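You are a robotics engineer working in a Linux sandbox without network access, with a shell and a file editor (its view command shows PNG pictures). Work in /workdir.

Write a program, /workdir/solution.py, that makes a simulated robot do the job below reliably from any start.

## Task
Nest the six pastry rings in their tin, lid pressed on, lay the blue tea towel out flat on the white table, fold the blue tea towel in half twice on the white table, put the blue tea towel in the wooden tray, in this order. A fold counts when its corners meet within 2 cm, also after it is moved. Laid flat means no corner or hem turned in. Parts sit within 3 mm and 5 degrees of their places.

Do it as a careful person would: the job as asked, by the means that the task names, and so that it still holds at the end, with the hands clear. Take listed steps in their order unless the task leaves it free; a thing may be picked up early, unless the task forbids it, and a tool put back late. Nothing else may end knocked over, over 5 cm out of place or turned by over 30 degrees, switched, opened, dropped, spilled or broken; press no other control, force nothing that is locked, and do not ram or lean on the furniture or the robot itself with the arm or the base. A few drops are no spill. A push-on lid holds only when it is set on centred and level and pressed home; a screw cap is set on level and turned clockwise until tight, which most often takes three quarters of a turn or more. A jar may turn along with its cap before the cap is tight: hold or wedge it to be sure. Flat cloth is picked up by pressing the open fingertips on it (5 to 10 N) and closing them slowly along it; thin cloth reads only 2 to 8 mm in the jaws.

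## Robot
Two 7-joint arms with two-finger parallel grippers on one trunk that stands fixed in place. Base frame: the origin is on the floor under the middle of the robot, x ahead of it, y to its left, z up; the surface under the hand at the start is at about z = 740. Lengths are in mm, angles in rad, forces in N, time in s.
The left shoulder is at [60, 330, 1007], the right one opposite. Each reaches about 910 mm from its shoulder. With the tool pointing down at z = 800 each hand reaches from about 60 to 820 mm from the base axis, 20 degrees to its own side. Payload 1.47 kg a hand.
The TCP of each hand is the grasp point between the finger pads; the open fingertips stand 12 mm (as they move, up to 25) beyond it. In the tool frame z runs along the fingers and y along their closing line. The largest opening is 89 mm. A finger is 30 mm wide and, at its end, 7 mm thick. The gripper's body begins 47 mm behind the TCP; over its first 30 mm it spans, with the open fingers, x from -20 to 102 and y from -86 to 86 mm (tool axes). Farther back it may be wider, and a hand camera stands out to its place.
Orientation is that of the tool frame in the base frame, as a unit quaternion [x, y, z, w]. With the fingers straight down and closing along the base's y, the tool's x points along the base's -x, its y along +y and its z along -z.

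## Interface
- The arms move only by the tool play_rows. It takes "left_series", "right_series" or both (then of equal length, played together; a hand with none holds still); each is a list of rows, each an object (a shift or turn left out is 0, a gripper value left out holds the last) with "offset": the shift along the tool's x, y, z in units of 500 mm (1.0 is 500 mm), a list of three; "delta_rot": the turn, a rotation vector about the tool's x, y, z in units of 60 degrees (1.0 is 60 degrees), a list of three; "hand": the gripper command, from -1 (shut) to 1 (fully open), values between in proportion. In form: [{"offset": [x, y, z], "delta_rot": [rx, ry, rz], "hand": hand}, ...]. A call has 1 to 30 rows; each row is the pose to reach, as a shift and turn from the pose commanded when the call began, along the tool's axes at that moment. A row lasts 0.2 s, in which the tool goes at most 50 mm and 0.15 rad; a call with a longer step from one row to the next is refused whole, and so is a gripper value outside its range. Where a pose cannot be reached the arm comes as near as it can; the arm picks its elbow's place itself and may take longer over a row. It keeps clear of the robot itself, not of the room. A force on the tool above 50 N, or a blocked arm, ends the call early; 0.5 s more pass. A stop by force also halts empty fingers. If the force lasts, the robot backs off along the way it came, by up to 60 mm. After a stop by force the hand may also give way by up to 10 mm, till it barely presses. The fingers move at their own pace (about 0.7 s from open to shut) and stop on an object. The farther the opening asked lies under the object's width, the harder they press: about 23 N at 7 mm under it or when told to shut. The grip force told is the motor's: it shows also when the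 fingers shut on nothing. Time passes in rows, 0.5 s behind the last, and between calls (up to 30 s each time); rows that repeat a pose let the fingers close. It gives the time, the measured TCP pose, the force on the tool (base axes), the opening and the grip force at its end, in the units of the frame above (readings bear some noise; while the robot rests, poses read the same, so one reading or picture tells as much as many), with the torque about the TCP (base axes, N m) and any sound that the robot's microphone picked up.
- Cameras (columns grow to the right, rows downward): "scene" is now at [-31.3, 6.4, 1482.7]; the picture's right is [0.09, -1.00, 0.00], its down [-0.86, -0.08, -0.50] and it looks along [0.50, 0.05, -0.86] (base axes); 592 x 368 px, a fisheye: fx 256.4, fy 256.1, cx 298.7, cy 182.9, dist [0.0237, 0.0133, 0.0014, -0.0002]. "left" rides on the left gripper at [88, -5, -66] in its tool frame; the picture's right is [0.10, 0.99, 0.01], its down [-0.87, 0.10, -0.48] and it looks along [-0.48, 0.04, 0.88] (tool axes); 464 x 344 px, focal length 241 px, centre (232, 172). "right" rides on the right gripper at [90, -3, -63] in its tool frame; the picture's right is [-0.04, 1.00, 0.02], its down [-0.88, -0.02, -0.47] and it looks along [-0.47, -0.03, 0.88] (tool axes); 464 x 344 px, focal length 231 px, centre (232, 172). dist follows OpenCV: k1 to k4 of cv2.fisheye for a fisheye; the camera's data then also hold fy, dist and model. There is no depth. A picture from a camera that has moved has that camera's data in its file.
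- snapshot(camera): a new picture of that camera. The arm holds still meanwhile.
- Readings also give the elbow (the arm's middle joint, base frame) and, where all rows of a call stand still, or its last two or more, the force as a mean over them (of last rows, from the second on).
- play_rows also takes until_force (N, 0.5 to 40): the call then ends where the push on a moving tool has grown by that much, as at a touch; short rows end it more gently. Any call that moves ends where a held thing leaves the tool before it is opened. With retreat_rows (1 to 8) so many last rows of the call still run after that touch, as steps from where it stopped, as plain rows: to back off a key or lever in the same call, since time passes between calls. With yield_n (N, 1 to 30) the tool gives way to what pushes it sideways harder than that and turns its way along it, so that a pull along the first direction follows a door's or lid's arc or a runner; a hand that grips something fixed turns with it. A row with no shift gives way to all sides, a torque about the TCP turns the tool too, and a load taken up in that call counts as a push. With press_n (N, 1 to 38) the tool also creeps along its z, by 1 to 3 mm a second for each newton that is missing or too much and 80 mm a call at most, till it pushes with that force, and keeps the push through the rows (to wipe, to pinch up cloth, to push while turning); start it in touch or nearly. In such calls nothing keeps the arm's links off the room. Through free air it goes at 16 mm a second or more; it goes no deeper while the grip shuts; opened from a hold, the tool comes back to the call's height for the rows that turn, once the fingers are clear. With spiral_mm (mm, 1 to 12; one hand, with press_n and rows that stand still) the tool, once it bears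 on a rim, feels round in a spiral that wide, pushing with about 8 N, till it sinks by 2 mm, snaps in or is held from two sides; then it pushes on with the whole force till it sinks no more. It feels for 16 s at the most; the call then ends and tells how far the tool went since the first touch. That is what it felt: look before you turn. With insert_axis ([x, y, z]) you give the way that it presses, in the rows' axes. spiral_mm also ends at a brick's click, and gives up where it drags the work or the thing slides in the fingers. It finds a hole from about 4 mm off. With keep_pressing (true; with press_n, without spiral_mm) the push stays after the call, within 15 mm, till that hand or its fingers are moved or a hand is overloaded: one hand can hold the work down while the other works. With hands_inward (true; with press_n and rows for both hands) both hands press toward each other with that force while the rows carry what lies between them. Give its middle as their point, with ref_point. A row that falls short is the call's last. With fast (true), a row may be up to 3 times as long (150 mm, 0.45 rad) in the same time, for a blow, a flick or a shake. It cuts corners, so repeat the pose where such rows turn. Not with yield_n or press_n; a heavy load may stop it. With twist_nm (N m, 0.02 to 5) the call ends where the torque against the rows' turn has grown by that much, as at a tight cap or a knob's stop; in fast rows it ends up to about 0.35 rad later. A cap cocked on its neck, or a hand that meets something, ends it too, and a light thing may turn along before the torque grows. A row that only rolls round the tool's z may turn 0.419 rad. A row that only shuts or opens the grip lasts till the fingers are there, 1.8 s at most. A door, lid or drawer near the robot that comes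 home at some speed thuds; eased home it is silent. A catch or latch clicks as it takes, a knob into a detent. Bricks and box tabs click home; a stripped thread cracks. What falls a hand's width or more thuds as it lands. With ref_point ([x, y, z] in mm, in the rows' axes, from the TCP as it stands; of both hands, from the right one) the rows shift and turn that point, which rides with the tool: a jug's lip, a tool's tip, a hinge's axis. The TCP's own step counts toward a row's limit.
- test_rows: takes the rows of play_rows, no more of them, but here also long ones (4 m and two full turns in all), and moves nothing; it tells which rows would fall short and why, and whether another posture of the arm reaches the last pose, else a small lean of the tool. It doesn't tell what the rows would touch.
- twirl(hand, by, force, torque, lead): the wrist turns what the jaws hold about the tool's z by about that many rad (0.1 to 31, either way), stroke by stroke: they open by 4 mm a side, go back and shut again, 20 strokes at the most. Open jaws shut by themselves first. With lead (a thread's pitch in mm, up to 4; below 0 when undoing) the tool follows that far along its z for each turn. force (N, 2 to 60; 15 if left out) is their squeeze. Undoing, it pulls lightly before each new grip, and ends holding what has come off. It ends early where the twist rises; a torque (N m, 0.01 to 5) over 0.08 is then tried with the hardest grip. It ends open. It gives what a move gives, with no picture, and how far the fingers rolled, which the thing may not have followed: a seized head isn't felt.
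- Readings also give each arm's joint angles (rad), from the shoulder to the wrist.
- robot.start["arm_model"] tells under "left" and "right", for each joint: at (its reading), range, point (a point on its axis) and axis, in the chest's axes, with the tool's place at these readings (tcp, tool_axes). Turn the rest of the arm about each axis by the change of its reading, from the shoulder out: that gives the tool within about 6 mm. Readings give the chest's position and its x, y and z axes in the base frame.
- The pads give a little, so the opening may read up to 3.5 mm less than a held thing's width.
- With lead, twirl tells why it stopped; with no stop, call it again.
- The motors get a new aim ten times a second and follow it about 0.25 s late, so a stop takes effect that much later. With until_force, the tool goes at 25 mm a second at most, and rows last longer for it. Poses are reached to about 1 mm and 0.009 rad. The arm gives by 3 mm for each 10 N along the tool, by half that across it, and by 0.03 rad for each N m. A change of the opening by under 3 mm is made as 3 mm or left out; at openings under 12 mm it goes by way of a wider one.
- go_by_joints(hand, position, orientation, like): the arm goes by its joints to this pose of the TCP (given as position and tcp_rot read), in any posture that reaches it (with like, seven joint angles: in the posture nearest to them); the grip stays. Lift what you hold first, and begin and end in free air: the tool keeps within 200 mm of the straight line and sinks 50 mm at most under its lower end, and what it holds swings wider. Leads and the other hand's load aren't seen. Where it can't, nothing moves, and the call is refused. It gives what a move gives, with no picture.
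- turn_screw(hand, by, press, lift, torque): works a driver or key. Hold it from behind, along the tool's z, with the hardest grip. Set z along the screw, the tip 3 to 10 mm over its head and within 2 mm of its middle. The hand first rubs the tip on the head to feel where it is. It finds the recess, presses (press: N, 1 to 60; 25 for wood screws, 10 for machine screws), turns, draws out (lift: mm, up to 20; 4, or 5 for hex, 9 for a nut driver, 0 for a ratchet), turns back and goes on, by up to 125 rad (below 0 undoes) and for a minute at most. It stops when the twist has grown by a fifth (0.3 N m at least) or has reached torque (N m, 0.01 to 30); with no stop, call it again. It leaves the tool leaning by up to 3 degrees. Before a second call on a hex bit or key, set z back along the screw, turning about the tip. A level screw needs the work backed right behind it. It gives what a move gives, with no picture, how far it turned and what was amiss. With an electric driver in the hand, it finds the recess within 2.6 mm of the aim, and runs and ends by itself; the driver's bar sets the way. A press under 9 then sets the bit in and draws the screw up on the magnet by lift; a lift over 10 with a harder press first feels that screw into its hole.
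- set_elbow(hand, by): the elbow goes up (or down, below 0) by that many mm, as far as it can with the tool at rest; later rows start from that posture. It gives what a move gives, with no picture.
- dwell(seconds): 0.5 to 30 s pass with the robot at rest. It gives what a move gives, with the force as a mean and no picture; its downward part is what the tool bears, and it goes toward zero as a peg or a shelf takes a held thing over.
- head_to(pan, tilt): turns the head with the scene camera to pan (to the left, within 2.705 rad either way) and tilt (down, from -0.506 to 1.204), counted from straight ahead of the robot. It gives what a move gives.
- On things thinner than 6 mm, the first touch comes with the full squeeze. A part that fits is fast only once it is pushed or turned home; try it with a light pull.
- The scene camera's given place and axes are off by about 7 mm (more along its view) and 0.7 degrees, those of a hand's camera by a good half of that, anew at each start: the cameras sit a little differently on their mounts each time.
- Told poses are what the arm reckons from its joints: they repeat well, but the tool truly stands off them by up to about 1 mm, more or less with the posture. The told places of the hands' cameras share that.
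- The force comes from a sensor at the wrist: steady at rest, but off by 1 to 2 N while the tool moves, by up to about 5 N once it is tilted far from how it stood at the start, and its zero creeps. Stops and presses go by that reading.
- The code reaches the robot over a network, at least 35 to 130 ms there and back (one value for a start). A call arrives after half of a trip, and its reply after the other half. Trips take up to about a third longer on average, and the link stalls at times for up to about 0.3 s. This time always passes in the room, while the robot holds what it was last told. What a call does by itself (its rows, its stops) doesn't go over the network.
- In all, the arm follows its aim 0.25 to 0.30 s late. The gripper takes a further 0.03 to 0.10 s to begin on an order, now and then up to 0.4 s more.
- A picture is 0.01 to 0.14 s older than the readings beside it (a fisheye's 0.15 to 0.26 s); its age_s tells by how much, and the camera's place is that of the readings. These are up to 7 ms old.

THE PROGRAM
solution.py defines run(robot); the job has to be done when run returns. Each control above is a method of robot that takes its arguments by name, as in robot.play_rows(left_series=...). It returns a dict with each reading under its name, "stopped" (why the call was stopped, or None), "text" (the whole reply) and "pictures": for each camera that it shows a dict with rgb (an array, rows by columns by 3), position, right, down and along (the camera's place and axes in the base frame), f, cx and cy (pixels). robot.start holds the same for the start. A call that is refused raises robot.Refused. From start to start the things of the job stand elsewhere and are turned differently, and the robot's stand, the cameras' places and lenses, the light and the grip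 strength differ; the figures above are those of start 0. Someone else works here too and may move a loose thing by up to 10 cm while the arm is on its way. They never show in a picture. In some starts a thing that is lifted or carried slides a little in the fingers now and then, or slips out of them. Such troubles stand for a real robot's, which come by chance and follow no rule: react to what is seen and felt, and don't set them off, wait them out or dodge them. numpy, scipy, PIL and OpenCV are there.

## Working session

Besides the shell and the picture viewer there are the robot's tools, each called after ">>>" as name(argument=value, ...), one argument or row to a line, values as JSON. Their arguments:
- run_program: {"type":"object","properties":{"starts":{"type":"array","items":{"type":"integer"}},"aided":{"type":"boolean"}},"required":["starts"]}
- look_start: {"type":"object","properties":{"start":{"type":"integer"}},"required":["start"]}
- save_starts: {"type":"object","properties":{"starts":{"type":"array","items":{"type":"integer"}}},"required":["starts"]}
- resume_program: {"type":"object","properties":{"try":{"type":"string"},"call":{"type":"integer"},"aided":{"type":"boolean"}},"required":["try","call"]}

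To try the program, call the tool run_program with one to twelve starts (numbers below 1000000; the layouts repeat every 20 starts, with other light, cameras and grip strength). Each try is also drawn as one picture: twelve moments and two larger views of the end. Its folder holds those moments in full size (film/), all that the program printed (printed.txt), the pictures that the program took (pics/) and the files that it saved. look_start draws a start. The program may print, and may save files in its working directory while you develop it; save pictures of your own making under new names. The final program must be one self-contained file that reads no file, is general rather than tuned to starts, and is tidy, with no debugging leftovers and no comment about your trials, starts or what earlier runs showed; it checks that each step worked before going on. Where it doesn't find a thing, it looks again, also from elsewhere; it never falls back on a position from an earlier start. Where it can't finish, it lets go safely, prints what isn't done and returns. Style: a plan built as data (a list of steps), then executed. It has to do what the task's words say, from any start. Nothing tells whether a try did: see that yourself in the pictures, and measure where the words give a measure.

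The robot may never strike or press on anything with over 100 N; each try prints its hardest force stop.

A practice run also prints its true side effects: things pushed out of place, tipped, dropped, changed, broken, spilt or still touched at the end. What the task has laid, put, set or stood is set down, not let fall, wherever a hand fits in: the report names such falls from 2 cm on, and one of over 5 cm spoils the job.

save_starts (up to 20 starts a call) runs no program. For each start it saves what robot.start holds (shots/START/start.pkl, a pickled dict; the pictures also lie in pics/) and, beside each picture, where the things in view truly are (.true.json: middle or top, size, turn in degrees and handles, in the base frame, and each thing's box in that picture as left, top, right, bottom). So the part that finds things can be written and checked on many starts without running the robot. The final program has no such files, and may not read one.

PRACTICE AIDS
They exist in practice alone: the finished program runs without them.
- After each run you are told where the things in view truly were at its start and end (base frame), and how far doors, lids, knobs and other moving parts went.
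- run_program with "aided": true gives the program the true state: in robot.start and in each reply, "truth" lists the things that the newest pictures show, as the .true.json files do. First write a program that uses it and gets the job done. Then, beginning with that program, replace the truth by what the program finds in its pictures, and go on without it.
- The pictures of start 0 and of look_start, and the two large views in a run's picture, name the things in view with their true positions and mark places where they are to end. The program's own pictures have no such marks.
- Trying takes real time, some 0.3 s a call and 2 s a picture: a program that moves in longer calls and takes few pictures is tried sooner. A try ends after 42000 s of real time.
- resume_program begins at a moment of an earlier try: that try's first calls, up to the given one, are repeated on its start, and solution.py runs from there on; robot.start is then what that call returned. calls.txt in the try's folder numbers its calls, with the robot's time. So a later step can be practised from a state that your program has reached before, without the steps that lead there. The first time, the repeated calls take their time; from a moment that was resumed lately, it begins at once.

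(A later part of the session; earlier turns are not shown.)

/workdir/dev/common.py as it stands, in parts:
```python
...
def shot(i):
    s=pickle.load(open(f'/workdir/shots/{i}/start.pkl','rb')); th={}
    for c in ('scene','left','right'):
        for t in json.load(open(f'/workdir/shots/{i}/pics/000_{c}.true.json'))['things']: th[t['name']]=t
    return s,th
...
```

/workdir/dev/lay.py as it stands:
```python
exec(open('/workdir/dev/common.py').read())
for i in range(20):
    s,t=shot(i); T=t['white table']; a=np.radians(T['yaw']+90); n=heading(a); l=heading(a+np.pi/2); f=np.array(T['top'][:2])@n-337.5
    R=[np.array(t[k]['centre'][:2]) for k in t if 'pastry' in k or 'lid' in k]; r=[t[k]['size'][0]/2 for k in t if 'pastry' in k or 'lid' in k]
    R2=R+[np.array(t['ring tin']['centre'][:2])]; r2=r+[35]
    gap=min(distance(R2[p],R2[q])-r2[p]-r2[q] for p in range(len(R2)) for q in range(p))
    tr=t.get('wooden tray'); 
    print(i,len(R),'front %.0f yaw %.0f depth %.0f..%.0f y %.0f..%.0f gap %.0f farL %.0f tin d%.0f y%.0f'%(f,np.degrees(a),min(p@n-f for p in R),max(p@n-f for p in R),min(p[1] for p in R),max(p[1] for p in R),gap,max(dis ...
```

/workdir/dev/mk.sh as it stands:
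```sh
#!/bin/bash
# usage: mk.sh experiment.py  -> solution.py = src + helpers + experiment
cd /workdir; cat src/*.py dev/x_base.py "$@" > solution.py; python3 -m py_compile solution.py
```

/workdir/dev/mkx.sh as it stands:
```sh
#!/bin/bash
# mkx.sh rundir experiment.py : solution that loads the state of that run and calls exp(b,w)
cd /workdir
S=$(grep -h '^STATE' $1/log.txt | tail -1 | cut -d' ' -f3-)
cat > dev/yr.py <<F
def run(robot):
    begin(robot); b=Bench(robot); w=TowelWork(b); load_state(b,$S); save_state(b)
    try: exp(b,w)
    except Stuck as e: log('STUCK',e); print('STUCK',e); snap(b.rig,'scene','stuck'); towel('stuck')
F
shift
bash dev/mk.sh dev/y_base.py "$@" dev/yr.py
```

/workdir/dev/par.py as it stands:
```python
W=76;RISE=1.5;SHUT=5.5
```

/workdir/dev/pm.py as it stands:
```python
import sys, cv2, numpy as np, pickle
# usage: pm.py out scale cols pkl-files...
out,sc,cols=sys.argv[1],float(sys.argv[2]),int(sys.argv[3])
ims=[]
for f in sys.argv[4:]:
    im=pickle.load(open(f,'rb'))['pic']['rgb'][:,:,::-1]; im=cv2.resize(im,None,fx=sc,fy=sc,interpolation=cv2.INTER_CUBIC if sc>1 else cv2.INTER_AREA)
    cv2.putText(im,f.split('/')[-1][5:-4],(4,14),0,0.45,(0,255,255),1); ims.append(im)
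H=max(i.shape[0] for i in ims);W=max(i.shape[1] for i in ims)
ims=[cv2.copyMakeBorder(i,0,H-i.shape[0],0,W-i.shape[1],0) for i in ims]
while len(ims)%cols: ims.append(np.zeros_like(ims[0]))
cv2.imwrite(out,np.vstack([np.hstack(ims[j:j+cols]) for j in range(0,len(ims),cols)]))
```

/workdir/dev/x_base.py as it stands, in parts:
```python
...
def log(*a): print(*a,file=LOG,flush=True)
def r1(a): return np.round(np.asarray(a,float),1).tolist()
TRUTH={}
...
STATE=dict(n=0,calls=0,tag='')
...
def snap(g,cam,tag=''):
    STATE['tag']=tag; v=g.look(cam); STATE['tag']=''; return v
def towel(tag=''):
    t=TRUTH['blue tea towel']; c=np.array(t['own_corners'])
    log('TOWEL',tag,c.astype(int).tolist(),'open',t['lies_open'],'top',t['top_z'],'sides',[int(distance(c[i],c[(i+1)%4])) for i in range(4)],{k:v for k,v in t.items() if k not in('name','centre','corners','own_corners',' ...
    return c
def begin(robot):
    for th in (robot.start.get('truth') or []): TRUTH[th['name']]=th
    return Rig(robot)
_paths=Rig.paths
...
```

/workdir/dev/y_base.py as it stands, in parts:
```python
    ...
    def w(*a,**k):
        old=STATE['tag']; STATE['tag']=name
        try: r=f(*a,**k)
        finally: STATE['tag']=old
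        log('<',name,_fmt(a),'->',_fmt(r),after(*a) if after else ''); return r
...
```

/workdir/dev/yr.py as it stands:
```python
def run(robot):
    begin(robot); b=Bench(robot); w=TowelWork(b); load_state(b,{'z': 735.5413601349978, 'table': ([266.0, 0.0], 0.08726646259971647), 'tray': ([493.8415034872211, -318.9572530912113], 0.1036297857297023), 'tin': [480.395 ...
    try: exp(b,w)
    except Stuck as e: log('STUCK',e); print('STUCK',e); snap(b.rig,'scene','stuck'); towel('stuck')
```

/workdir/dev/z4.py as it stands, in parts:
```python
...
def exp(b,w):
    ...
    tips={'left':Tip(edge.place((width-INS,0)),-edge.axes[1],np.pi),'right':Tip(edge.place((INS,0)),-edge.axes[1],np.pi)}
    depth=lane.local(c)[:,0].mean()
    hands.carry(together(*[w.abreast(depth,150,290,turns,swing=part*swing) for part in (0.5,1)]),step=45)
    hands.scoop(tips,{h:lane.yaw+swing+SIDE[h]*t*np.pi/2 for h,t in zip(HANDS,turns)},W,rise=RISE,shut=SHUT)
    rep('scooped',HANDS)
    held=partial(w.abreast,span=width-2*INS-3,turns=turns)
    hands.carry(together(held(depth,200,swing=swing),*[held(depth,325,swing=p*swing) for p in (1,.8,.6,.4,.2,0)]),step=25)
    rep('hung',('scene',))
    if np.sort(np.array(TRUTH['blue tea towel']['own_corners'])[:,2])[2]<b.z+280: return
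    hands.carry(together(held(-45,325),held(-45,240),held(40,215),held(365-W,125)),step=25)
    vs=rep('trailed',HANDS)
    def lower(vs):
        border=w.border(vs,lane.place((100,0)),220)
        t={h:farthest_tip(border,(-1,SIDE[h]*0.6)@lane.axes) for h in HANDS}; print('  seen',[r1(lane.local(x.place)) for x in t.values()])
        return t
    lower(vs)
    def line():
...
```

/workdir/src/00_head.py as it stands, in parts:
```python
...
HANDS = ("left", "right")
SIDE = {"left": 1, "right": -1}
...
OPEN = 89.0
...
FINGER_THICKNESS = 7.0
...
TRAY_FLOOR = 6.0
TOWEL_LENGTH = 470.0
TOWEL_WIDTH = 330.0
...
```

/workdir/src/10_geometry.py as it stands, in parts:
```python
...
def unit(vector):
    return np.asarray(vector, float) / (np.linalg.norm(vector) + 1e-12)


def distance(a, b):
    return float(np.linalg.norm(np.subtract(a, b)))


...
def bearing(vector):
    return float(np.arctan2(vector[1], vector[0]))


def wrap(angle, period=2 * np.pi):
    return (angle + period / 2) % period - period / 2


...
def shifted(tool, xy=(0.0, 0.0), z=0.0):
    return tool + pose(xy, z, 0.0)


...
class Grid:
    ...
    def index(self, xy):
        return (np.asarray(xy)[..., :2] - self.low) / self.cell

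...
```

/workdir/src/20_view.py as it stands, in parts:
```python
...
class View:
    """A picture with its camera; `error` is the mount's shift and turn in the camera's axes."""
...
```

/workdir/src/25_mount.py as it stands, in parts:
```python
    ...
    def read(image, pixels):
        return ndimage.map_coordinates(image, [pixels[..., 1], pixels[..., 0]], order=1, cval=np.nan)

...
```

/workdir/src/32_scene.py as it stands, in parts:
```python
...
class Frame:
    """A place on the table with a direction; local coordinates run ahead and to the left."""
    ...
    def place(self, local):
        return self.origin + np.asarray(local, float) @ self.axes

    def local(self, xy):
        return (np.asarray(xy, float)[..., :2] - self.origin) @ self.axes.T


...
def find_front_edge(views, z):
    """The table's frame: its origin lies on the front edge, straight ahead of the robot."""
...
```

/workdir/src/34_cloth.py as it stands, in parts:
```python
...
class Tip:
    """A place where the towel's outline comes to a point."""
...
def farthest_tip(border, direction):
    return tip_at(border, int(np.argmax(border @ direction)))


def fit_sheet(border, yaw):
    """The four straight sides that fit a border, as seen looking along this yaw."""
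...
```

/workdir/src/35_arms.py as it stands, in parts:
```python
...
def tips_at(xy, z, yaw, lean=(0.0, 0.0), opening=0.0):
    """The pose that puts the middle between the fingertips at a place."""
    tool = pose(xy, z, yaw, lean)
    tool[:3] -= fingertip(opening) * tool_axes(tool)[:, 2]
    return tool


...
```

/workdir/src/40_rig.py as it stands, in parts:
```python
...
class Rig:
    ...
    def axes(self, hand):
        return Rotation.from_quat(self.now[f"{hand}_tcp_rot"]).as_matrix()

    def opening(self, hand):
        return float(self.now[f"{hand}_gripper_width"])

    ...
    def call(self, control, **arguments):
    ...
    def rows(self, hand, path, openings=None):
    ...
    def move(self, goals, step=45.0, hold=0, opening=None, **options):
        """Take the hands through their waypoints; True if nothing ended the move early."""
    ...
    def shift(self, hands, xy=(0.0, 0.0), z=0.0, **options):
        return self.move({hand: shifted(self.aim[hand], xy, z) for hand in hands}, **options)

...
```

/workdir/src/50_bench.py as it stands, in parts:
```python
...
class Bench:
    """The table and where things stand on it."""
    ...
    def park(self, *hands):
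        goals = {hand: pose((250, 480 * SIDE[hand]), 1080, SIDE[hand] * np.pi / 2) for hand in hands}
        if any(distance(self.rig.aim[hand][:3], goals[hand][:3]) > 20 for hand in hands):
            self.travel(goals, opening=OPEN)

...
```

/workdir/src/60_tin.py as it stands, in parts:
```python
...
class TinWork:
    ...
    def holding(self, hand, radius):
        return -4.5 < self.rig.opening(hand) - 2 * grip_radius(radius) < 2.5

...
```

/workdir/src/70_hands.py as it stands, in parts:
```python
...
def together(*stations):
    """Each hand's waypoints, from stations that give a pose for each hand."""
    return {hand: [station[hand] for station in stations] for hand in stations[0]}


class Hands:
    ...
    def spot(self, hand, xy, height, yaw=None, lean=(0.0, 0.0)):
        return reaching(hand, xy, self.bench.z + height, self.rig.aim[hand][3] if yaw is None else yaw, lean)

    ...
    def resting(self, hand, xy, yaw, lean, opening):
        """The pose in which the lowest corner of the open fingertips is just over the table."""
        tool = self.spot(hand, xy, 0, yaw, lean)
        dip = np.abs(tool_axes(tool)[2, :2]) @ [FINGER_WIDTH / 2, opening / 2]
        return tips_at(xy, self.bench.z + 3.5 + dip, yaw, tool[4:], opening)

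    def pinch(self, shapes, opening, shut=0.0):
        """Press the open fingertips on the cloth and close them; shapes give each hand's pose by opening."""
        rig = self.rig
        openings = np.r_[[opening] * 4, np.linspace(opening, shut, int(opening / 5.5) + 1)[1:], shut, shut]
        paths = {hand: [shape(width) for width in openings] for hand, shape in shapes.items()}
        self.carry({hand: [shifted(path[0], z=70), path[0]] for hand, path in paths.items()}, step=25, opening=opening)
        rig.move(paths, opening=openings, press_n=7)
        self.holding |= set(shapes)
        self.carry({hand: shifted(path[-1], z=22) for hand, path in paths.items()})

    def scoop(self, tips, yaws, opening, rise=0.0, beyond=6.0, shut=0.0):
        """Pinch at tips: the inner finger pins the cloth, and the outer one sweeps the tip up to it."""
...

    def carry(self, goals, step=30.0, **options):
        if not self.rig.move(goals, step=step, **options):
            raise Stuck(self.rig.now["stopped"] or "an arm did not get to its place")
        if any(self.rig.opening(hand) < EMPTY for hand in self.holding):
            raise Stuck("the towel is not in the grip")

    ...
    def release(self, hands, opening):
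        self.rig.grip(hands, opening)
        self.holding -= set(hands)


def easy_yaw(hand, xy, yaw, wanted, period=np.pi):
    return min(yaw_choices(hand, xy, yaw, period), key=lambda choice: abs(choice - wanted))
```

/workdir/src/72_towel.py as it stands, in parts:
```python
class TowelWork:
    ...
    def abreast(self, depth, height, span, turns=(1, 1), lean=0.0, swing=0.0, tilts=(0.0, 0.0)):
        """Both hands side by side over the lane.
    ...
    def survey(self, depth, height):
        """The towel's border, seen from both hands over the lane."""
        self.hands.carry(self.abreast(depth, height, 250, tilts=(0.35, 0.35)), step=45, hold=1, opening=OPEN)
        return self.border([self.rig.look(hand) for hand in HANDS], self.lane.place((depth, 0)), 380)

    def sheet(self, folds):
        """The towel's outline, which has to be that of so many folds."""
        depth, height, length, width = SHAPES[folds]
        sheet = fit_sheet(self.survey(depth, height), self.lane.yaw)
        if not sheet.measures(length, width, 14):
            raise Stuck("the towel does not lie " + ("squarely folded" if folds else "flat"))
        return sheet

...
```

View /workdir/view/a.png

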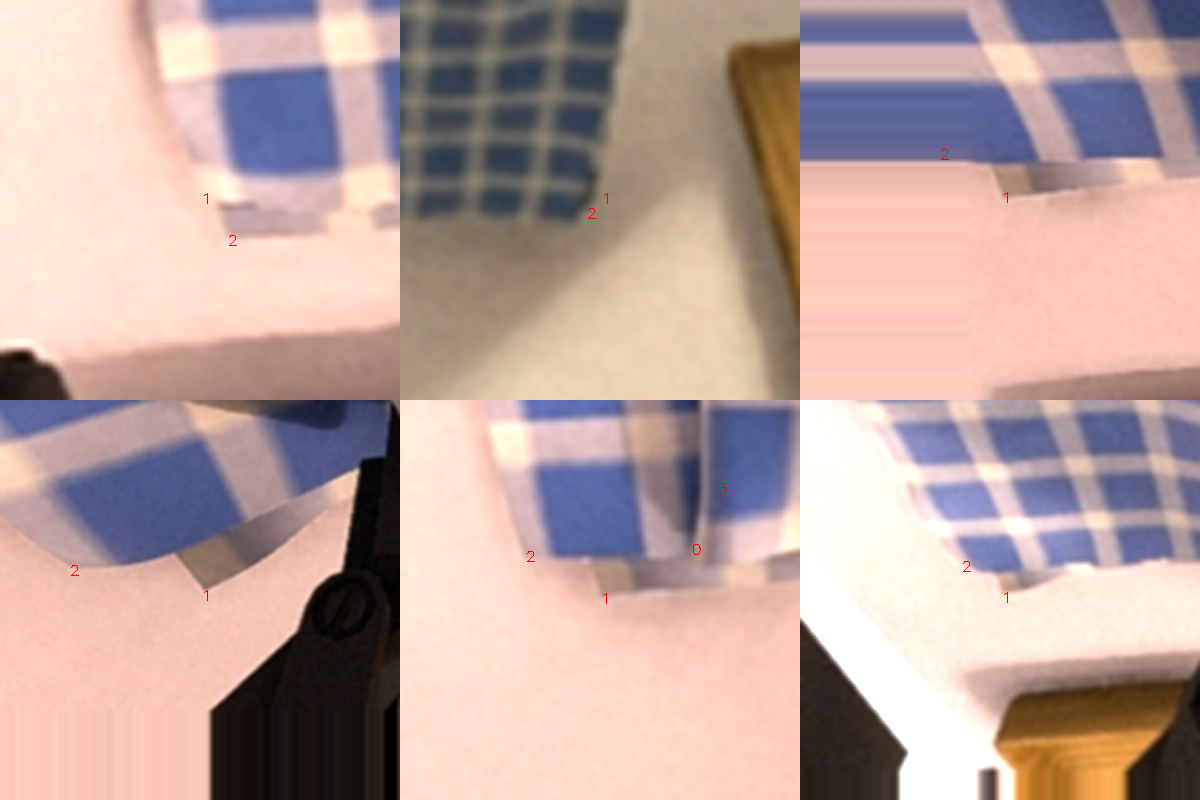

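```bash
cd /workdir && python3 dev/lay.py | sed -E 's/depth.*farL [0-9]+ //' | cut -c1-100; cat > dev/z6.py <<'E'
import re
def run(robot):
    begin(robot); b=Bench(robot); rig=b.rig; b.park(*HANDS)
    for h in HANDS:
        r=rig.call('go_by_joints',hand=h,position=rig.now[h+'_position'],orientation=rig.now[h+'_tcp_rot'],like=[-0.4,-0.8,-0.1,2.4,-0.1,1.6,-2.1]); print(r[h+'_joint angles'],r[h+'_elbow'])
    h='right'
    for lean in (0.6,):
      for t in (1,3):
        for x in (195,240,290):
            out=[]
            for y in (50,-50,-150,-250,-350):
                yaw=-t*np.pi/2
                way=[tips_at((400,y),900,-np.pi/2),tips_at((400,y),900,yaw),tips_at((x,y),800,yaw,(lean,0)),tips_at((x,y),725,yaw,(lean,0))]
                P=_paths(rig,{h:way},100)[h]; P=P[np.unique(np.linspace(0,len(P)-1,28).astype(int))]
                r=robot.test_rows(right_series=rig.rows(h,P)); tx=r['text']; log(lean,t,x,y,tx)
                out.append('ok' if 'short' not in tx or 'no row' in tx.lower() else 'X')
            print(lean,t,x,out)
E
bash dev/mk.sh dev/z6.py
```

```text
0 7 front 358 yaw 6 tin d246 y191 tray d259 y-417 yaw9 R598 []
1 7 front 219 yaw -4 tin d251 y251 tray d231 y-344 yaw-2 R368 []
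2 7 front 310 yaw -4 tin d245 y242 tray d190 y-366 yaw5 R419 []
3 7 front 304 yaw 5 tin d235 y119 tray d229 y-506 yaw-1 R531 []Traceback (most recent call last):
  File "/workdir/dev/lay.py", line 3, in <module>
    s,t=shot(i); T=t['white table']; a=np.radians(T['yaw']+90); n=heading(a); l=heading(a+np.pi/2); f=np.array(T['top'][:2])@n-337.5
                   ~^^^^^^^^^^^^^^^
KeyError: 'white table'
```

>>> run_program(
  starts=[0],
  aided=true,
)

```text
start 0: the program ran to its end; ended at 10 s after 33 calls; force stops 0; side effects: none; picture: runs/046_start0/film.png
truly, at the start (base frame, mm): smallest pastry ring middle [458.0, 148.0, 755.0], turned -138.0 degrees; very small pastry ring middle [397.0, -103.0, 755.0], turned -126.0 degrees; small pastry ring middle [386.0, 46.0, 755.0], turned -3.0 degrees; medium pastry ring middle [412.0, 328.0, 755.0], turned 118.0 degrees; large pastry ring middle [631.0, 111.0, 755.0], turned 9.0 degrees; largest pastry ring middle [502.0, -196.0, 755.0], turned -89.0 degrees; tin lid middle [428.0, 243.0, 754.0], turned -159.0 degrees; blue tea towel middle [645.0, -49.0, 764.0], its own corners [[736.0, 48.0, 741.0], [753.0, -44.0, 741.0], [528.0, -127.0, 741.0], [679.0, -43.0, 780.0]], 19% lying open; white table top [662.0, 359.0, 740.0], turned -84.0 degrees; linen tray top [658.0, -350.0, 746.0], turned -75.0 degrees; ring tin middle [581.0, 253.0, 759.0], turned -68.0 degrees; wooden tray middle [658.0, -350.0, 755.0], turned -75.0 degrees; green t-shirt middle [535.0, 528.0, 768.0], its own corners (two of the hem, then the upper outer ends) [[592.0, 475.0, 742.0], [501.0, 503.0, 741.0], [592.0, 593.0, 741.0], [580.0, 549.0, 777.0]], the middle of its top edge [569.0, 556.0, 769.0], 22%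 lying open
truly, at the end (base frame, mm): smallest pastry ring middle [458.0, 148.0, 755.0], turned -138.0 degrees; very small pastry ring middle [397.0, -103.0, 755.0], turned -126.0 degrees; small pastry ring middle [386.0, 46.0, 755.0], turned -3.0 degrees; medium pastry ring middle [412.0, 328.0, 755.0], turned 118.0 degrees; large pastry ring middle [631.0, 111.0, 755.0], turned 9.0 degrees; largest pastry ring middle [502.0, -196.0, 755.0], turned -89.0 degrees; tin lid middle [428.0, 243.0, 754.0], turned -159.0 degrees; blue tea towel middle [645.0, -49.0, 764.0], its own corners [[736.0, 48.0, 741.0], [753.0, -44.0, 741.0], [528.0, -127.0, 741.0], [679.0, -43.0, 780.0]], 19% lying open; white table top [662.0, 359.0, 740.0], turned -84.0 degrees; linen tray top [658.0, -350.0, 746.0], turned -75.0 degrees; green t-shirt middle [535.0, 528.0, 768.0], its own corners (two of the hem, then the upper outer ends) [[592.0, 475.0, 742.0], [501.0, 503.0, 741.0], [592.0, 593.0, 741.0], [580.0, 549.0, 777.0]], the middle of its top edge [569.0, 556.0, 769.0], 22% lying open
[-0.391, -0.829, -0.171, 2.375, -0.119, 1.587, -2.075] [-111.0, 269.1, 1242.9]
[-0.382, -0.831, -0.171, 2.374, -0.129, 1.59, -2.07] [-112.0, -271.1, 1243.2]
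0.6 1 195 ['X', 'X', 'X', 'X', 'X']
0.6 1 240 ['X', 'X', 'X', 'X', 'X']
0.6 1 290 ['ok', 'ok', 'ok', 'X', 'X']
0.6 3 195 ['X', 'X', 'X', 'X', 'X']
0.6 3 240 ['X', 'X', 'X', 'X', 'X']
0.6 3 290 ['ok', 'ok', 'ok', 'X', 'X']
```

```bash
cd /workdir && D=$(ls -d runs/*|tail -1); grep -v "^  #" $D/log.txt | tr '\n' ' ' | sed 's/0\.6 \([13]\) /\n\1 /g' | sed -E 's/rows? [0-9, ]+//g; s/the arm would meet//g' | cut -c1-250 | head -32
```

```text
1 195 50 right hand would fall short: (:  the robot's body; short by 40.0 mm and 0.0 rad; no clear posture reaches the last pose from here) 
1 195 -50 right hand would fall short: (:  the robot's body; short by 39.0 mm and 0.0 rad; no clear posture reaches the last pose from here) 
1 195 -150 right hand would fall short: (:  the robot's body; short by 39.0 mm and 0.0 rad; no clear posture reaches the last pose from here) 
1 195 -250 right hand would fall short: (: joint 2, 4 at its end (1 is at the shoulder); short by 50.0 mm and 0.122 rad; no clear posture reaches the last pose from here) 
1 195 -350 right hand would fall short: (: joint 4 at its end (1 is at the shoulder); short by 33.0 mm and 0.087 rad; no clear posture reaches the last pose from here) 
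1 240 50 right hand would fall short: (:  the robot's body; short by 12.0 mm and 0.0 rad; no clear posture reaches the last pose from here; it does with the tool turned by [0.0, 0.262, 0.0] rad about the base axes) 
1 240 -50 right hand would fall short: (:  the robot's body; short by 12.0 mm and 0.0 rad; no clear posture reaches the last pose from here; it does with the tool turned by [0.0, 0.262, 0.0] rad about the base axes) 
1 240 -150 right hand would fall short: (:  the robot's body; short by 11.0 mm and 0.0 rad; no clear posture reaches the last pose from here; it does with the tool turned by [0.0, 0.262, 0.0] rad about the base axes) 
1 240 -250 right hand would fall short: (: joint 2, 4 at its end (1 is at the shoulder); short by 30.0 mm and 0.087 rad; no clear posture reaches the last pose from here; it does with the tool turned by [0.0, 0.262, 0.0] rad about the base axes) 
1 240 -350 right hand would fall short: (: joint 2, 4 at its end (1 is at the shoulder); short by 42.0 mm and 0.122 rad; no clear posture reaches the last pose from here; it does with the tool turned by [0.0, 0.524, 0.0] rad about the base axes) 
1 290 50 every row is in reach 
1 290 -50 every row is in reach 
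1 290 -150 every row is in reach 
1 290 -250 right hand would fall short: (: joint 4 at its end (1 is at the shoulder); short by 10.0 mm and 0.035 rad; another posture of the arm reaches the last pose) 
1 290 -350 right hand would fall short: (: joint 4 at its end (1 is at the shoulder); short by 20.0 mm and 0.07 rad; no clear posture reaches the last pose from here; it does with the tool turned by [0.0, 0.262, 0.0] rad about the base axes) 
3 195 50 right hand would fall short: (:  the robot's body; short by 41.0 mm and 0.07 rad; no clear posture reaches the last pose from here) 
3 195 -50 right hand would fall short: (:  the robot's body; short by 41.0 mm and 0.07 rad; no clear posture reaches the last pose from here) 
3 195 -150 right hand would fall short: (:  the robot's body; short by 41.0 mm and 0.07 rad; no clear posture reaches the last pose from here) 
3 195 -250 right hand would fall short: (: joint 2, 7 at its end (1 is at the shoulder); short by 4.0 mm and 0.244 rad; no clear posture reaches the last pose from here) 
3 195 -350 right hand would fall short: (: joint 2, 7 at its end (1 is at the shoulder); short by 5.0 mm and 0.593 rad; no clear posture reaches the last pose from here) 
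3 240 50 right hand would fall short: (:  the robot's body; short by 10.0 mm and 0.017 rad; no clear posture reaches the last pose from here; it does with the tool turned by [0.0, 0.262, 0.0] rad about the base axes) 
3 240 -50 right hand would fall short: (:  the robot's body; short by 10.0 mm and 0.017 rad; no clear posture reaches the last pose from here; it does with the tool turned by [0.0, 0.262, 0.0] rad about the base axes) 
3 240 -150 right hand would fall short: (:  the robot's body; short by 10.0 mm and 0.017 rad; no clear posture reaches the last pose from here; it does with the tool turned by [-0.297, 0.367, -0.209] rad about the base axes) 
3 240 -250 right hand would fall short: (: joint 2, 7 at its end (1 is at the shoulder); short by 4.0 mm and 0.262 rad; no clear posture reaches the last pose from here; it does with the tool turned by [-0.297, 0.367, -0.209] rad about the base axes)
3 240 -350 right hand would fall short: (: joint 2, 7 at its end (1 is at the shoulder); short by 5.0 mm and 0.593 rad; no clear posture reaches the last pose from here; it does with the tool turned by [0.0, 0.524, 0.0] rad about the base axes) 
3 290 50 every row is in reach 
3 290 -50 every row is in reach 
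3 290 -150 every row is in reach 
3 290 -250 right hand would fall short: (: joint 2, 7 at its end (1 is at the shoulder); short by 3.0 mm and 0.297 rad; another posture of the arm reaches the last pose) 
3 290 -350 right hand would fall short: (: joint 2, 7 at its end (1 is at the shoulder); short by 4.0 mm and 0.593 rad; no clear posture reaches the last pose from here; it does with the tool turned by [-0.157, 0.192, -0.105] rad about the base axes)
```

```bash
cd /workdir && cat > dev/z7.py <<'E'
def gaps(c): return [int(distance(c[i],c[j])) for i in range(4) for j in range(i)]
def exp(b,w):
    rig,hands,lane=b.rig,w.hands,w.lane
    def rep(tag,cams=('right',)):
        vs=[snap(rig,cam,tag) for cam in cams]; c=towel(tag+' call %d'%STATE['calls']); print(tag,max(gaps(c)),np.c_[lane.local(c),c[:,2]-b.z].round().astype(int).tolist(),rig.opening('right')); return vs
    c=fit_sheet(w.survey(160,150),lane.yaw).corners
    b.park('left')
    tip=Tip(c[3],unit(unit(c[0]-c[3])+unit(c[2]-c[3])),np.pi/2)
    yaw=easy_yaw('right',tip.place,bearing(tip.inward)+np.pi/2,-0.75*np.pi)
    hands.scoop({'right':tip},{'right':yaw},W,rise=RISE,beyond=0); rep('scooped')
    target=b.tray.place((TOWEL_LENGTH/4,TOWEL_WIDTH/4)); inward=unit(b.tray.origin-target)
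    yaw+=wrap(bearing(inward)-bearing(c[1]-c[3]))
    def over(back,height,lean=0.0): return hands.spot('right',target+(50+back)*inward,TRAY_FLOOR+height,yaw,lean*inward)
    hands.carry({'right':hands.spot('right',c.mean(axis=0),290)},step=20); rep('hung',('scene',))
    hands.carry({'right':[over(235,285),over(235,225),over(195,180),over(90,70),over(25,32),over(0,16,-0.6)]},step=20); rep('down')
    hands.release(['right'],30); hands.carry({'right':over(0,45,-0.6)},opening=80); hands.carry({'right':over(0,110,-0.3)}); rep('released',('right','scene'))
E
echo "W=80;RISE=7" > dev/par.py; bash dev/mkx.sh runs/036_start18 dev/par.py dev/z7.py; python3 - <<'E'
exec(open('/workdir/dev/common.py').read())
for i in range(20):
    s,t=shot(i); F=find_front_edge([View(s['pictures']['scene'])],740)
    tin=np.array(t['ring tin']['centre'][:2]) if 'ring tin' in t else None; tr=t.get('wooden tray')
    print(i,'front %.0f yaw %.0f'%(F.origin[0],np.degrees(F.yaw)),'tin',None if tin is None else F.local(tin).astype(int),'tray',F.local(tr['centre'][:2]).astype(int) if tr else '', 'shirt',F.local(t['green t-shirt']['centre'][:2]).astype(int) if 'green t-shirt' in t else '')
E
```

```text
0 front 342 yaw 6 tin [265 225] tray [ 276 -382] shirt [249 503]
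1 front 220 yaw -5 tin [247 239] tray [ 235 -356] shirt [221 528]
2 front 278 yaw -4 tin [277 222] tray [ 222 -385] shirt [261 499]
3 front 284 yaw 5 tin [255 145] tray [ 252 -480] shirt [248 415]
4 front 326 yaw 1 tin [266 262] tray [ 289 -323] shirt 
5 front 174 yaw 0 tin [463 119] tray  shirt [465 398]
6 front 288 yaw 3 tin [294 131] tray [ 251 -476] shirt [267 414]
7 front 348 yaw 4 tin [260 248] tray [ 190 -353] shirt [249 517]
8 front 222 yaw 0 tin [258 166] tray [ 215 -436] shirt [237 441]
9 front 172 yaw 0 tin [326 151] tray [ 310 -432] shirt [351 426]
10 front 286 yaw -6 tin [260  57] tray  shirt [243 326]
11 front 278 yaw 5 tin [248 153] tray [ 256 -400] shirt [246 440]
12 front 348 yaw -5 tin [254 106] tray [ 285 -485] shirt [254 382]
13 front 300 yaw -4 tin [249 216] tray [ 186 -370] shirt [227 502]
14 front 298 yaw -2 tin [283 155] tray [ 280 -449] shirt [261 427]
15 front 232 yaw 5 tin [254 213] tray [ 298 -370] shirt [246 483]
16 front 274 yaw 4 tin [247 134] tray [ 254 -466] shirt [242 401]
17 front 262 yaw -1 tin [245 256] tray [ 262 -354] shirt [242 535]
18 front 258 yaw 6 tin [248 254] tray [ 205 -348] shirt [249 540]
19 front 300 yaw 2 tin [232 164] tray [ 168 -426] shirt [233 443]
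```

>>> resume_program(
  try="039_start18",
  call=245,
  aided=true,
)

```text
start 18: the program ran to its end; ended at 490 s after 18 calls; force stops 0; side effects: none; picture: runs/047_start18/film.png
truly, at the start (base frame, mm): smallest pastry ring middle [310.0, -44.0, 751.0], turned -99.0 degrees; very small pastry ring middle [329.0, 131.0, 751.0], turned 17.0 degrees; small pastry ring middle [437.0, 146.0, 751.0], turned 47.0 degrees; medium pastry ring middle [330.0, -190.0, 751.0], turned 147.0 degrees; large pastry ring middle [439.0, 352.0, 751.0], turned 87.0 degrees; largest pastry ring middle [398.0, -156.0, 751.0], turned -87.0 degrees; tin lid middle [359.0, 225.0, 750.0], turned -43.0 degrees; blue tea towel middle [511.0, 3.0, 760.0], its own corners [[584.0, 110.0, 737.0], [604.0, 17.0, 737.0], [400.0, -78.0, 737.0], [583.0, 41.0, 769.0]], 18% lying open; white table top [577.0, 393.0, 736.0], turned -85.0 degrees; linen tray top [497.0, -326.0, 742.0], turned -84.0 degrees; green t-shirt middle [452.0, 563.0, 764.0], its own corners (two of the hem, then the upper outer ends) [[509.0, 510.0, 738.0], [417.0, 539.0, 737.0], [510.0, 628.0, 737.0], [497.0, 584.0, 772.0]], the middle of its top edge [486.0, 591.0, 765.0], 22% lying open; ring tin middle [480.0, 278.0, 755.0], turned -102.0 degrees; wooden tray middle [497.0, -326.0, 751.0], turned -84.0 degrees
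truly, at the end (base frame, mm): tin lid middle [483.0, 278.0, 780.0], turned -42.0 degrees; blue tea towel middle [508.0, -302.0, 749.0], its own corners [[605.0, -221.0, 743.0], [595.0, -219.0, 757.0], [584.0, -210.0, 743.0], [598.0, -213.0, 743.0]], 25% lying open; white table top [577.0, 393.0, 736.0], turned -85.0 degrees; linen tray top [497.0, -326.0, 742.0], turned -84.0 degrees; wooden tray middle [497.0, -326.0, 751.0], turned -84.0 degrees; green t-shirt middle [452.0, 563.0, 764.0], its own corners (two of the hem, then the upper outer ends) [[509.0, 510.0, 738.0], [417.0, 539.0, 737.0], [510.0, 628.0, 737.0], [497.0, 584.0, 772.0]], the middle of its top edge [486.0, 591.0, 765.0], 22% lying open
scooped 26 [[164, 75, 11], [156, 76, 25], [146, 57, 13], [158, 70, 12]] 6.3
hung 26 [[196, 18, 288], [192, 14, 303], [179, -2, 290], [191, 11, 289]] 6.3
down 25 [[287, -293, 24], [277, -294, 36], [268, -275, 24], [281, -288, 24]] 6.3
released 23 [[318, -252, 7], [309, -249, 21], [298, -239, 7], [312, -243, 7]] 79.9
```

```bash
cd /workdir && D=$(ls -d runs/*|tail -1); python3 dev/pm.py view/a.png 0.6 5 $(ls $D/snap_*.pkl | tail -n +3 | grep -v left); grep -A1 -E "REACH" $D/log.txt | cut -c1-200
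```

```text
(no output)
```

View /workdir/view/a.png

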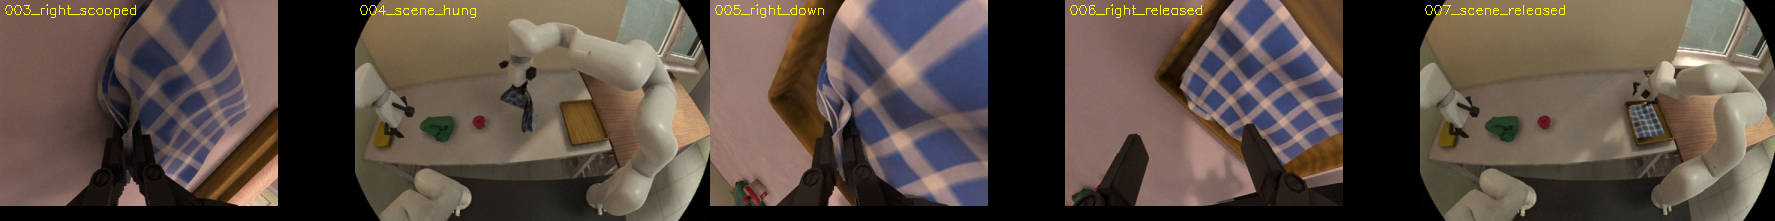

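```bash
cd /workdir && python3 - <<'E'
p='src/70_hands.py'; s=open(p).read()
a=s.index('    def pinch('); b=s.index('    def carry(')
s=s[:a]+'''    def pinch(self, shapes, opening):
        """Press the open fingertips on the cloth and close them; shapes give each hand's pose by opening."""
        rig = self.rig
        openings = np.r_[[opening] * 4, np.linspace(opening, 0, int(opening / 5.5) + 1)[1:], 0, 0]
        paths = {hand: [shape(width) for width in openings] for hand, shape in shapes.items()}
        self.carry({hand: [shifted(path[0], z=70), path[0]] for hand, path in paths.items()}, step=25, opening=opening)
        rig.move(paths, opening=openings, press_n=7)
        self.holding |= set(shapes)
        self.carry({hand: shifted(path[-1], z=self.lift) for hand, path in paths.items()})

    lift = 22

    def scoop(self, tips, yaws, opening, rise=0.0, beyond=6.0):
        """Pinch at tips: the inner finger pins the cloth, and the outer one sweeps the tip up to it."""
        def shape(hand, width):
            tip, tilt = tips[hand], min(np.arcsin(min(rise / (width + FINGER_THICKNESS), 1.0)), 0.36)
            middle = tip.place + (opening - beyond - np.cos(tilt) * width / 2) * tip.inward
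            tool = self.resting(hand, middle, yaws[hand], tilt * tip.inward, opening)
            return shifted(tool, z=np.sin(tilt) * (width - opening) / 2)

        self.pinch({hand: partial(shape, hand) for hand in tips}, opening)

    def gather(self, grips, opening, floor=0.0):
        """Pinch up a pleat between both fingers; grips give each hand's place, yaw and lean."""
        tools = {hand: shifted(self.resting(hand, *grip, opening), z=floor) for hand, grip in grips.items()}
        self.pinch({hand: lambda _, tool=tool: tool for hand, tool in tools.items()}, opening)

'''+s[b:]
open(p,'w').write(s)
E
cat > dev/z8.py <<'E'
def gaps(c): return [int(distance(c[i],c[j])) for i in range(4) for j in range(i)]
def exp(b,w):
    rig,hands,lane=b.rig,w.hands,w.lane
    def rep(tag,cams=('right',)):
        vs=[snap(rig,cam,tag) for cam in cams]; c=towel(tag+' call %d'%STATE['calls']); print(tag,max(gaps(c)),np.c_[lane.local(c),c[:,2]-b.z].round().astype(int).tolist(),[rig.opening(h) for h in HANDS]); return vs
    c=w.sheet(1).corners
    edge=Frame(c[3],bearing(c[2]-c[3])); width=distance(c[2],c[3])
    swing=wrap(edge.yaw-np.pi/2-lane.yaw); turns=(2.5,0.5)
    tips={'left':Tip(c[2],unit((-1,-1)@edge.axes),1.57),'right':Tip(c[3],unit((1,-1)@edge.axes),1.57)}
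    depth=lane.local(c)[:,0].mean()
    hands.carry(together(*[w.abreast(depth,150,290,turns,swing=part*swing) for part in (0.5,1)]),step=45)
    hands.carry({h:hands.spot(h,tips[h].place,100) for h in HANDS})
    hands.lift=3
    for h,t in list(zip(HANDS,turns))[::-1]: hands.scoop({h:tips[h]},{h:lane.yaw+swing+SIDE[h]*t*np.pi/2},W[h],rise=RISE)
    rep('scooped',HANDS)
    ins={h:(W[h]-6)*0.707 for h in HANDS}
    span=width-sum(ins.values())
    held=partial(w.abreast,span=span,turns=(3,1),tilts=(0.25,0.25))
    hands.carry(together(held(depth,200,swing=swing),*[held(depth,325,swing=p*swing) for p in (1,.8,.6,.4,.2,0)]),step=25)
    rep('hung',('scene',))
    if np.sort(np.array(TRUTH['blue tea towel']['own_corners'])[:,2])[2]<b.z+280: return
    hands.carry(together(held(-45,325),held(-45,240),held(40,215),held(290,125)),step=25)
    def lower(vs):
        border=w.border(vs,lane.place((100,0)),220)
        t={h:farthest_tip(border,(-1,SIDE[h]*0.6)@lane.axes) for h in HANDS}; print('  seen',[r1(lane.local(x.place)) for x in t.values()])
        return t
    lower(rep('trailed',HANDS))
    def line():
        tc=np.array(TRUTH['blue tea towel']['own_corners']); low=tc[np.argsort(tc[:,2])[:2]].mean(0)[:2]
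        return Frame(low+width/2*lane.axes[1],lane.yaw)
    def st(f,ahead,h,lean,tu=turns): return {hd:hands.spot(hd,f.place((ahead+ins[hd],SIDE[hd]*(width/2-ins[hd]))),h,f.yaw+SIDE[hd]*t*np.pi/2,(lean,-SIDE[hd]*0.25)@f.axes) for hd,t in zip(HANDS,tu)}
    f=line(); hands.carry(together(st(f,110,110,0,(3,1)),st(f,60,85,0.1),st(f,20,50,0.2)),step=15,hold=1)
    lower(rep('near',HANDS)); f=line()
    hands.carry(st(f,0,20,0.3),step=10,hold=1); rep('down')
    hands.release(HANDS,30); rig.shift(HANDS,z=35,opening=70); hands.carry(st(f,20,130,0))
    rep('released',HANDS)
    print(w.sheet(2))
E
echo "W=dict(left=46,right=70);RISE=1.5" > dev/par.py; bash dev/mkx.sh runs/036_start18 dev/par.py dev/z8.py
```

```text
(no output)
```

>>> resume_program(
  try="036_start18",
  call=230,
  aided=true,
)

```text
start 18: the program ran to its end; ended at 469 s after 33 calls; force stops 0; side effects: none; picture: runs/048_start18/film.png
truly, at the start (base frame, mm): smallest pastry ring middle [310.0, -44.0, 751.0], turned -99.0 degrees; very small pastry ring middle [329.0, 131.0, 751.0], turned 17.0 degrees; small pastry ring middle [437.0, 146.0, 751.0], turned 47.0 degrees; medium pastry ring middle [330.0, -190.0, 751.0], turned 147.0 degrees; large pastry ring middle [439.0, 352.0, 751.0], turned 87.0 degrees; largest pastry ring middle [398.0, -156.0, 751.0], turned -87.0 degrees; tin lid middle [359.0, 225.0, 750.0], turned -43.0 degrees; blue tea towel middle [511.0, 3.0, 760.0], its own corners [[584.0, 110.0, 737.0], [604.0, 17.0, 737.0], [400.0, -78.0, 737.0], [583.0, 41.0, 769.0]], 18% lying open; white table top [577.0, 393.0, 736.0], turned -85.0 degrees; linen tray top [497.0, -326.0, 742.0], turned -84.0 degrees; green t-shirt middle [452.0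, 563.0, 764.0], its own corners (two of the hem, then the upper outer ends) [[509.0, 510.0, 738.0], [417.0, 539.0, 737.0], [510.0, 628.0, 737.0], [497.0, 584.0, 772.0]], the middle of its top edge [486.0, 591.0, 765.0], 22% lying open; ring tin middle [480.0, 278.0, 755.0], turned -102.0 degrees; wooden tray middle [497.0, -326.0, 751.0], turned -84.0 degrees
truly, at the end (base frame, mm): tin lid middle [483.0, 278.0, 780.0], turned -42.0 degrees; blue tea towel middle [407.0, 20.0, 741.0], its own corners [[345.0, -89.0, 752.0], [376.0, -114.0, 758.0], [311.0, -89.0, 737.0], [376.0, -83.0, 749.0]], 30% lying open; white table top [577.0, 393.0, 736.0], turned -85.0 degrees; linen tray top [497.0, -326.0, 742.0], turned -84.0 degrees; ring tin middle [483.0, 278.0, 755.0], turned -102.0 degrees; wooden tray middle [497.0, -326.0, 751.0], turned -84.0 degrees; green t-shirt middle [452.0, 563.0, 764.0], its own corners (two of the hem, then the upper outer ends) [[509.0, 510.0, 738.0], [417.0, 539.0, 737.0], [510.0, 628.0, 737.0], [497.0, 584.0, 772.0]], the middle of its top edge [486.0, 591.0, 765.0], 22% lying open
scooped 305 [[136, 138, 19], [87, -153, 2], [92, -165, 3], [123, 127, 10]] [3.3, 11.6]
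hung 343 [[203, -74, 343], [168, -120, 56], [177, -94, 1], [199, -88, 330]] [3.3, 11.9]
trailed 292 [[288, -73, 143], [92, -126, 22], [33, -91, 1], [285, -87, 130]] [3.3, 11.9]
  seen [[50.3, 44.6], [45.3, -83.7]]
near 110 [[118, -59, 67], [99, -126, 22], [37, -95, 1], [129, -72, 56]] [3.3, 8.2]
  seen [[30.3, 97.0], [41.1, -99.4]]
down 83 [[101, -60, 36], [100, -125, 22], [37, -95, 1], [113, -72, 26]] [3.3, 8.2]
released 72 [[71, -98, 16], [100, -125, 22], [37, -95, 1], [102, -94, 13]] [70.0, 70.3]
STUCK the towel does not lie squarely folded
```

```bash
cd /workdir && D=$(ls -d runs/*|tail -1); python3 dev/pm.py view/a.png 0.55 5 $(ls $D/snap_*.pkl | tail -n +3); grep -A1 -E "REACH" $D/log.txt | cut -c1-200
```

```text
(no output)
```

View /workdir/view/a.png

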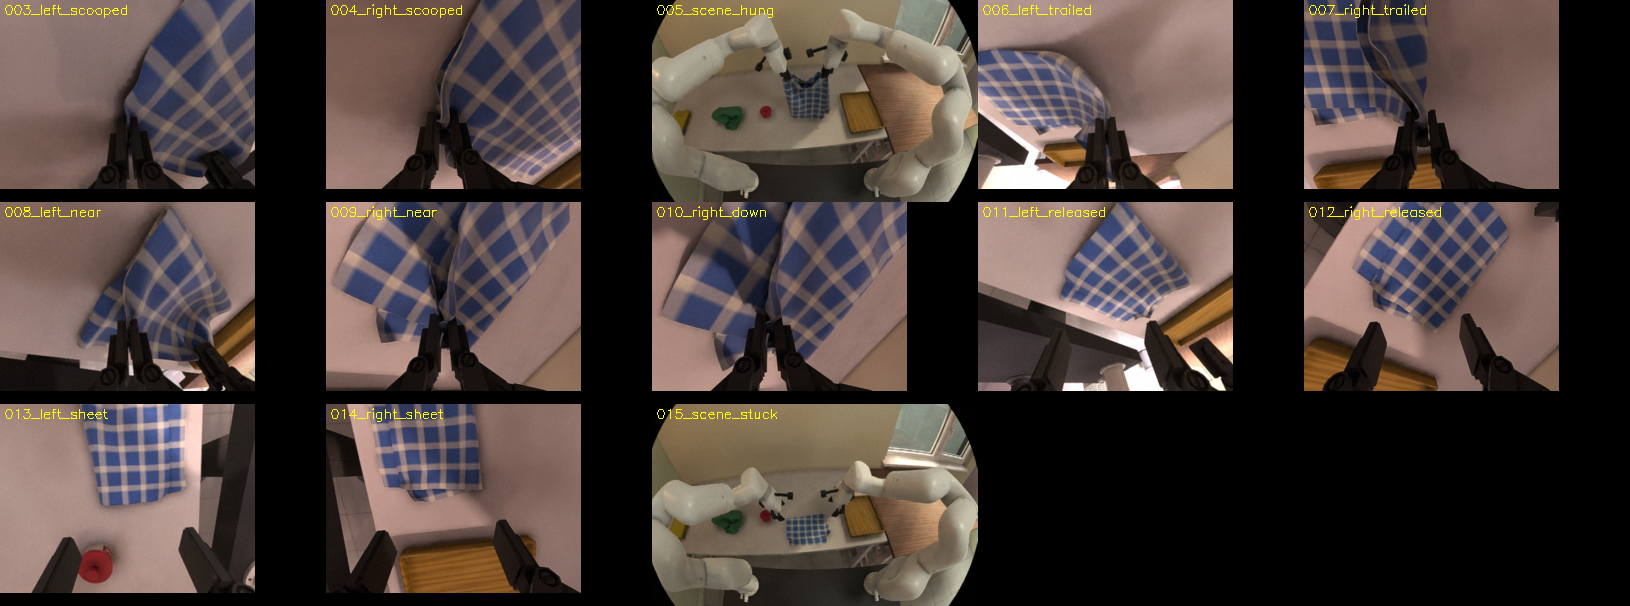

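```bash
cd /workdir && cat > dev/z9.py <<'E'
def gaps(c): return [int(distance(c[i],c[j])) for i in range(4) for j in range(i)]
def clasp(self,hand,place,inward,yaw,tilt):
    def jaws(ahead,height,width):
        return tips_at(place+(ahead+np.cos(tilt)*width/2)*inward,self.bench.z+height+np.sin(tilt)*width/2,yaw,tilt*inward,width)
    B=30; du,dz=B*np.sin(tilt),-B*np.cos(tilt)
    self.carry({hand:[jaws(-15,50,OPEN),jaws(-15,dz,OPEN)]},step=20,opening=OPEN)
    self.carry({hand:[jaws(u+du,z+dz,OPEN) for u,z in ((2,0),(6,12),(12,23),(21,33))]},step=7)
    snap(self.rig,hand,'raised')
    widths=np.linspace(OPEN,0,9)[1:]
    self.carry({hand:[jaws(21+du,33+dz,w) for w in widths]},opening=widths)
    self.holding.add(hand)
def exp(b,w):
    rig,hands,lane=b.rig,w.hands,w.lane
    def rep(tag,cams=('right',)):
        vs=[snap(rig,cam,tag) for cam in cams]; c=towel(tag+' call %d'%STATE['calls']); print(tag,max(gaps(c)),np.c_[lane.local(c),c[:,2]-b.z].round().astype(int).tolist(),[rig.opening(h) for h in HANDS]); return vs
    c=w.sheet(1).corners
    src=Frame((c[0]+c[3])/2,bearing(c[3]-c[0])-np.pi/2); dst=Frame(lane.place((-24,-10)),lane.yaw)
    def pads(f,z=0): return {h:shifted(hands.resting(h,f.place((110,SIDE[h]*135)),f.yaw+SIDE[h]*np.pi/2,(0,0),50),z=z) for h in HANDS}
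    hands.carry(together(pads(src,60),pads(src,3)),opening=50)
    rig.move(together(pads(src,3),pads(src,3),pads(src,3),pads(dst,3)),step=12,press_n=3)
    rig.shift(HANDS,z=100)
    c=dst.place(src.local(c)); rep('slid'); print(lane.local(c).round().tolist())
    edge=Frame(c[3],bearing(c[2]-c[3])); width=distance(c[2],c[3])
    swing=-np.pi/2; turns=(2.5,1)
    hands.carry(together(*[w.abreast(130,150,290,turns,swing=part*swing) for part in (0.5,1)]),step=45)
    hands.carry({'left':hands.spot('left',c[2],100),'right':hands.spot('right',c[3],100)})
    clasp(hands,'right',lane.place((-19,lane.local(c[3])[1])),-lane.axes[1],lane.yaw-np.pi,TILT)
    rep('clasped')
    hands.scoop({'left':Tip(c[2],unit((-1,-1)@edge.axes),1.57)},{'left':edge.yaw+0.75*np.pi},46,rise=1.5)
    ins={'left':(28,28),'right':(30,5)}
    span=width-33-3
    held=partial(w.abreast,span=span,turns=(3,1),tilts=(0.25,0)); depth=130
    hands.carry(together(held(depth,200,swing=swing),*[held(depth,335,swing=p*swing) for p in (1,.8,.6,.4,.2,0)]),step=25)
    rep('hung',('scene',))
    if np.sort(np.array(TRUTH['blue tea towel']['own_corners'])[:,2])[2]<b.z+280: return
    hands.carry(together(held(-45,335),held(-45,250),held(40,225),held(325,125)),step=25)
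    def lower(vs):
        border=w.border(vs,lane.place((100,0)),220)
        t={h:farthest_tip(border,(-1,SIDE[h]*0.6)@lane.axes) for h in HANDS}; print('  seen',[r1(lane.local(x.place)) for x in t.values()])
        return t
    lower(rep('trailed',HANDS))
    def line():
        tc=np.array(TRUTH['blue tea towel']['own_corners']); low=tc[np.argsort(tc[:,2])[:2]].mean(0)[:2]
        return Frame(low+width/2*lane.axes[1],lane.yaw)
    def st(f,ahead,h,lean,tu=turns): return {hd:hands.spot(hd,f.place((ahead+ins[hd][0],SIDE[hd]*(width/2-ins[hd][1]))),h,f.yaw+SIDE[hd]*t*np.pi/2,(lean,-0.25*(hd=='left'))@f.axes) for hd,t in zip(HANDS,tu)}
    f=line(); hands.carry(together(st(f,110,110,0,(3,1)),st(f,60,85,0.2),st(f,20,50,0.4)),step=15,hold=1)
    lower(rep('near',HANDS)); f=line()
    hands.carry(st(f,0,20,0.5),step=10,hold=1); rep('down')
    hands.release(HANDS,30); hands.carry(st(f,-25,50,0.5),opening=70); hands.carry(st(f,20,130,0))
    rep('released',HANDS)
    print(w.sheet(2))
E
echo "TILT=0.5" > dev/par.py; bash dev/mkx.sh runs/036_start18 dev/par.py dev/z9.py
```

```text
(no output)
```

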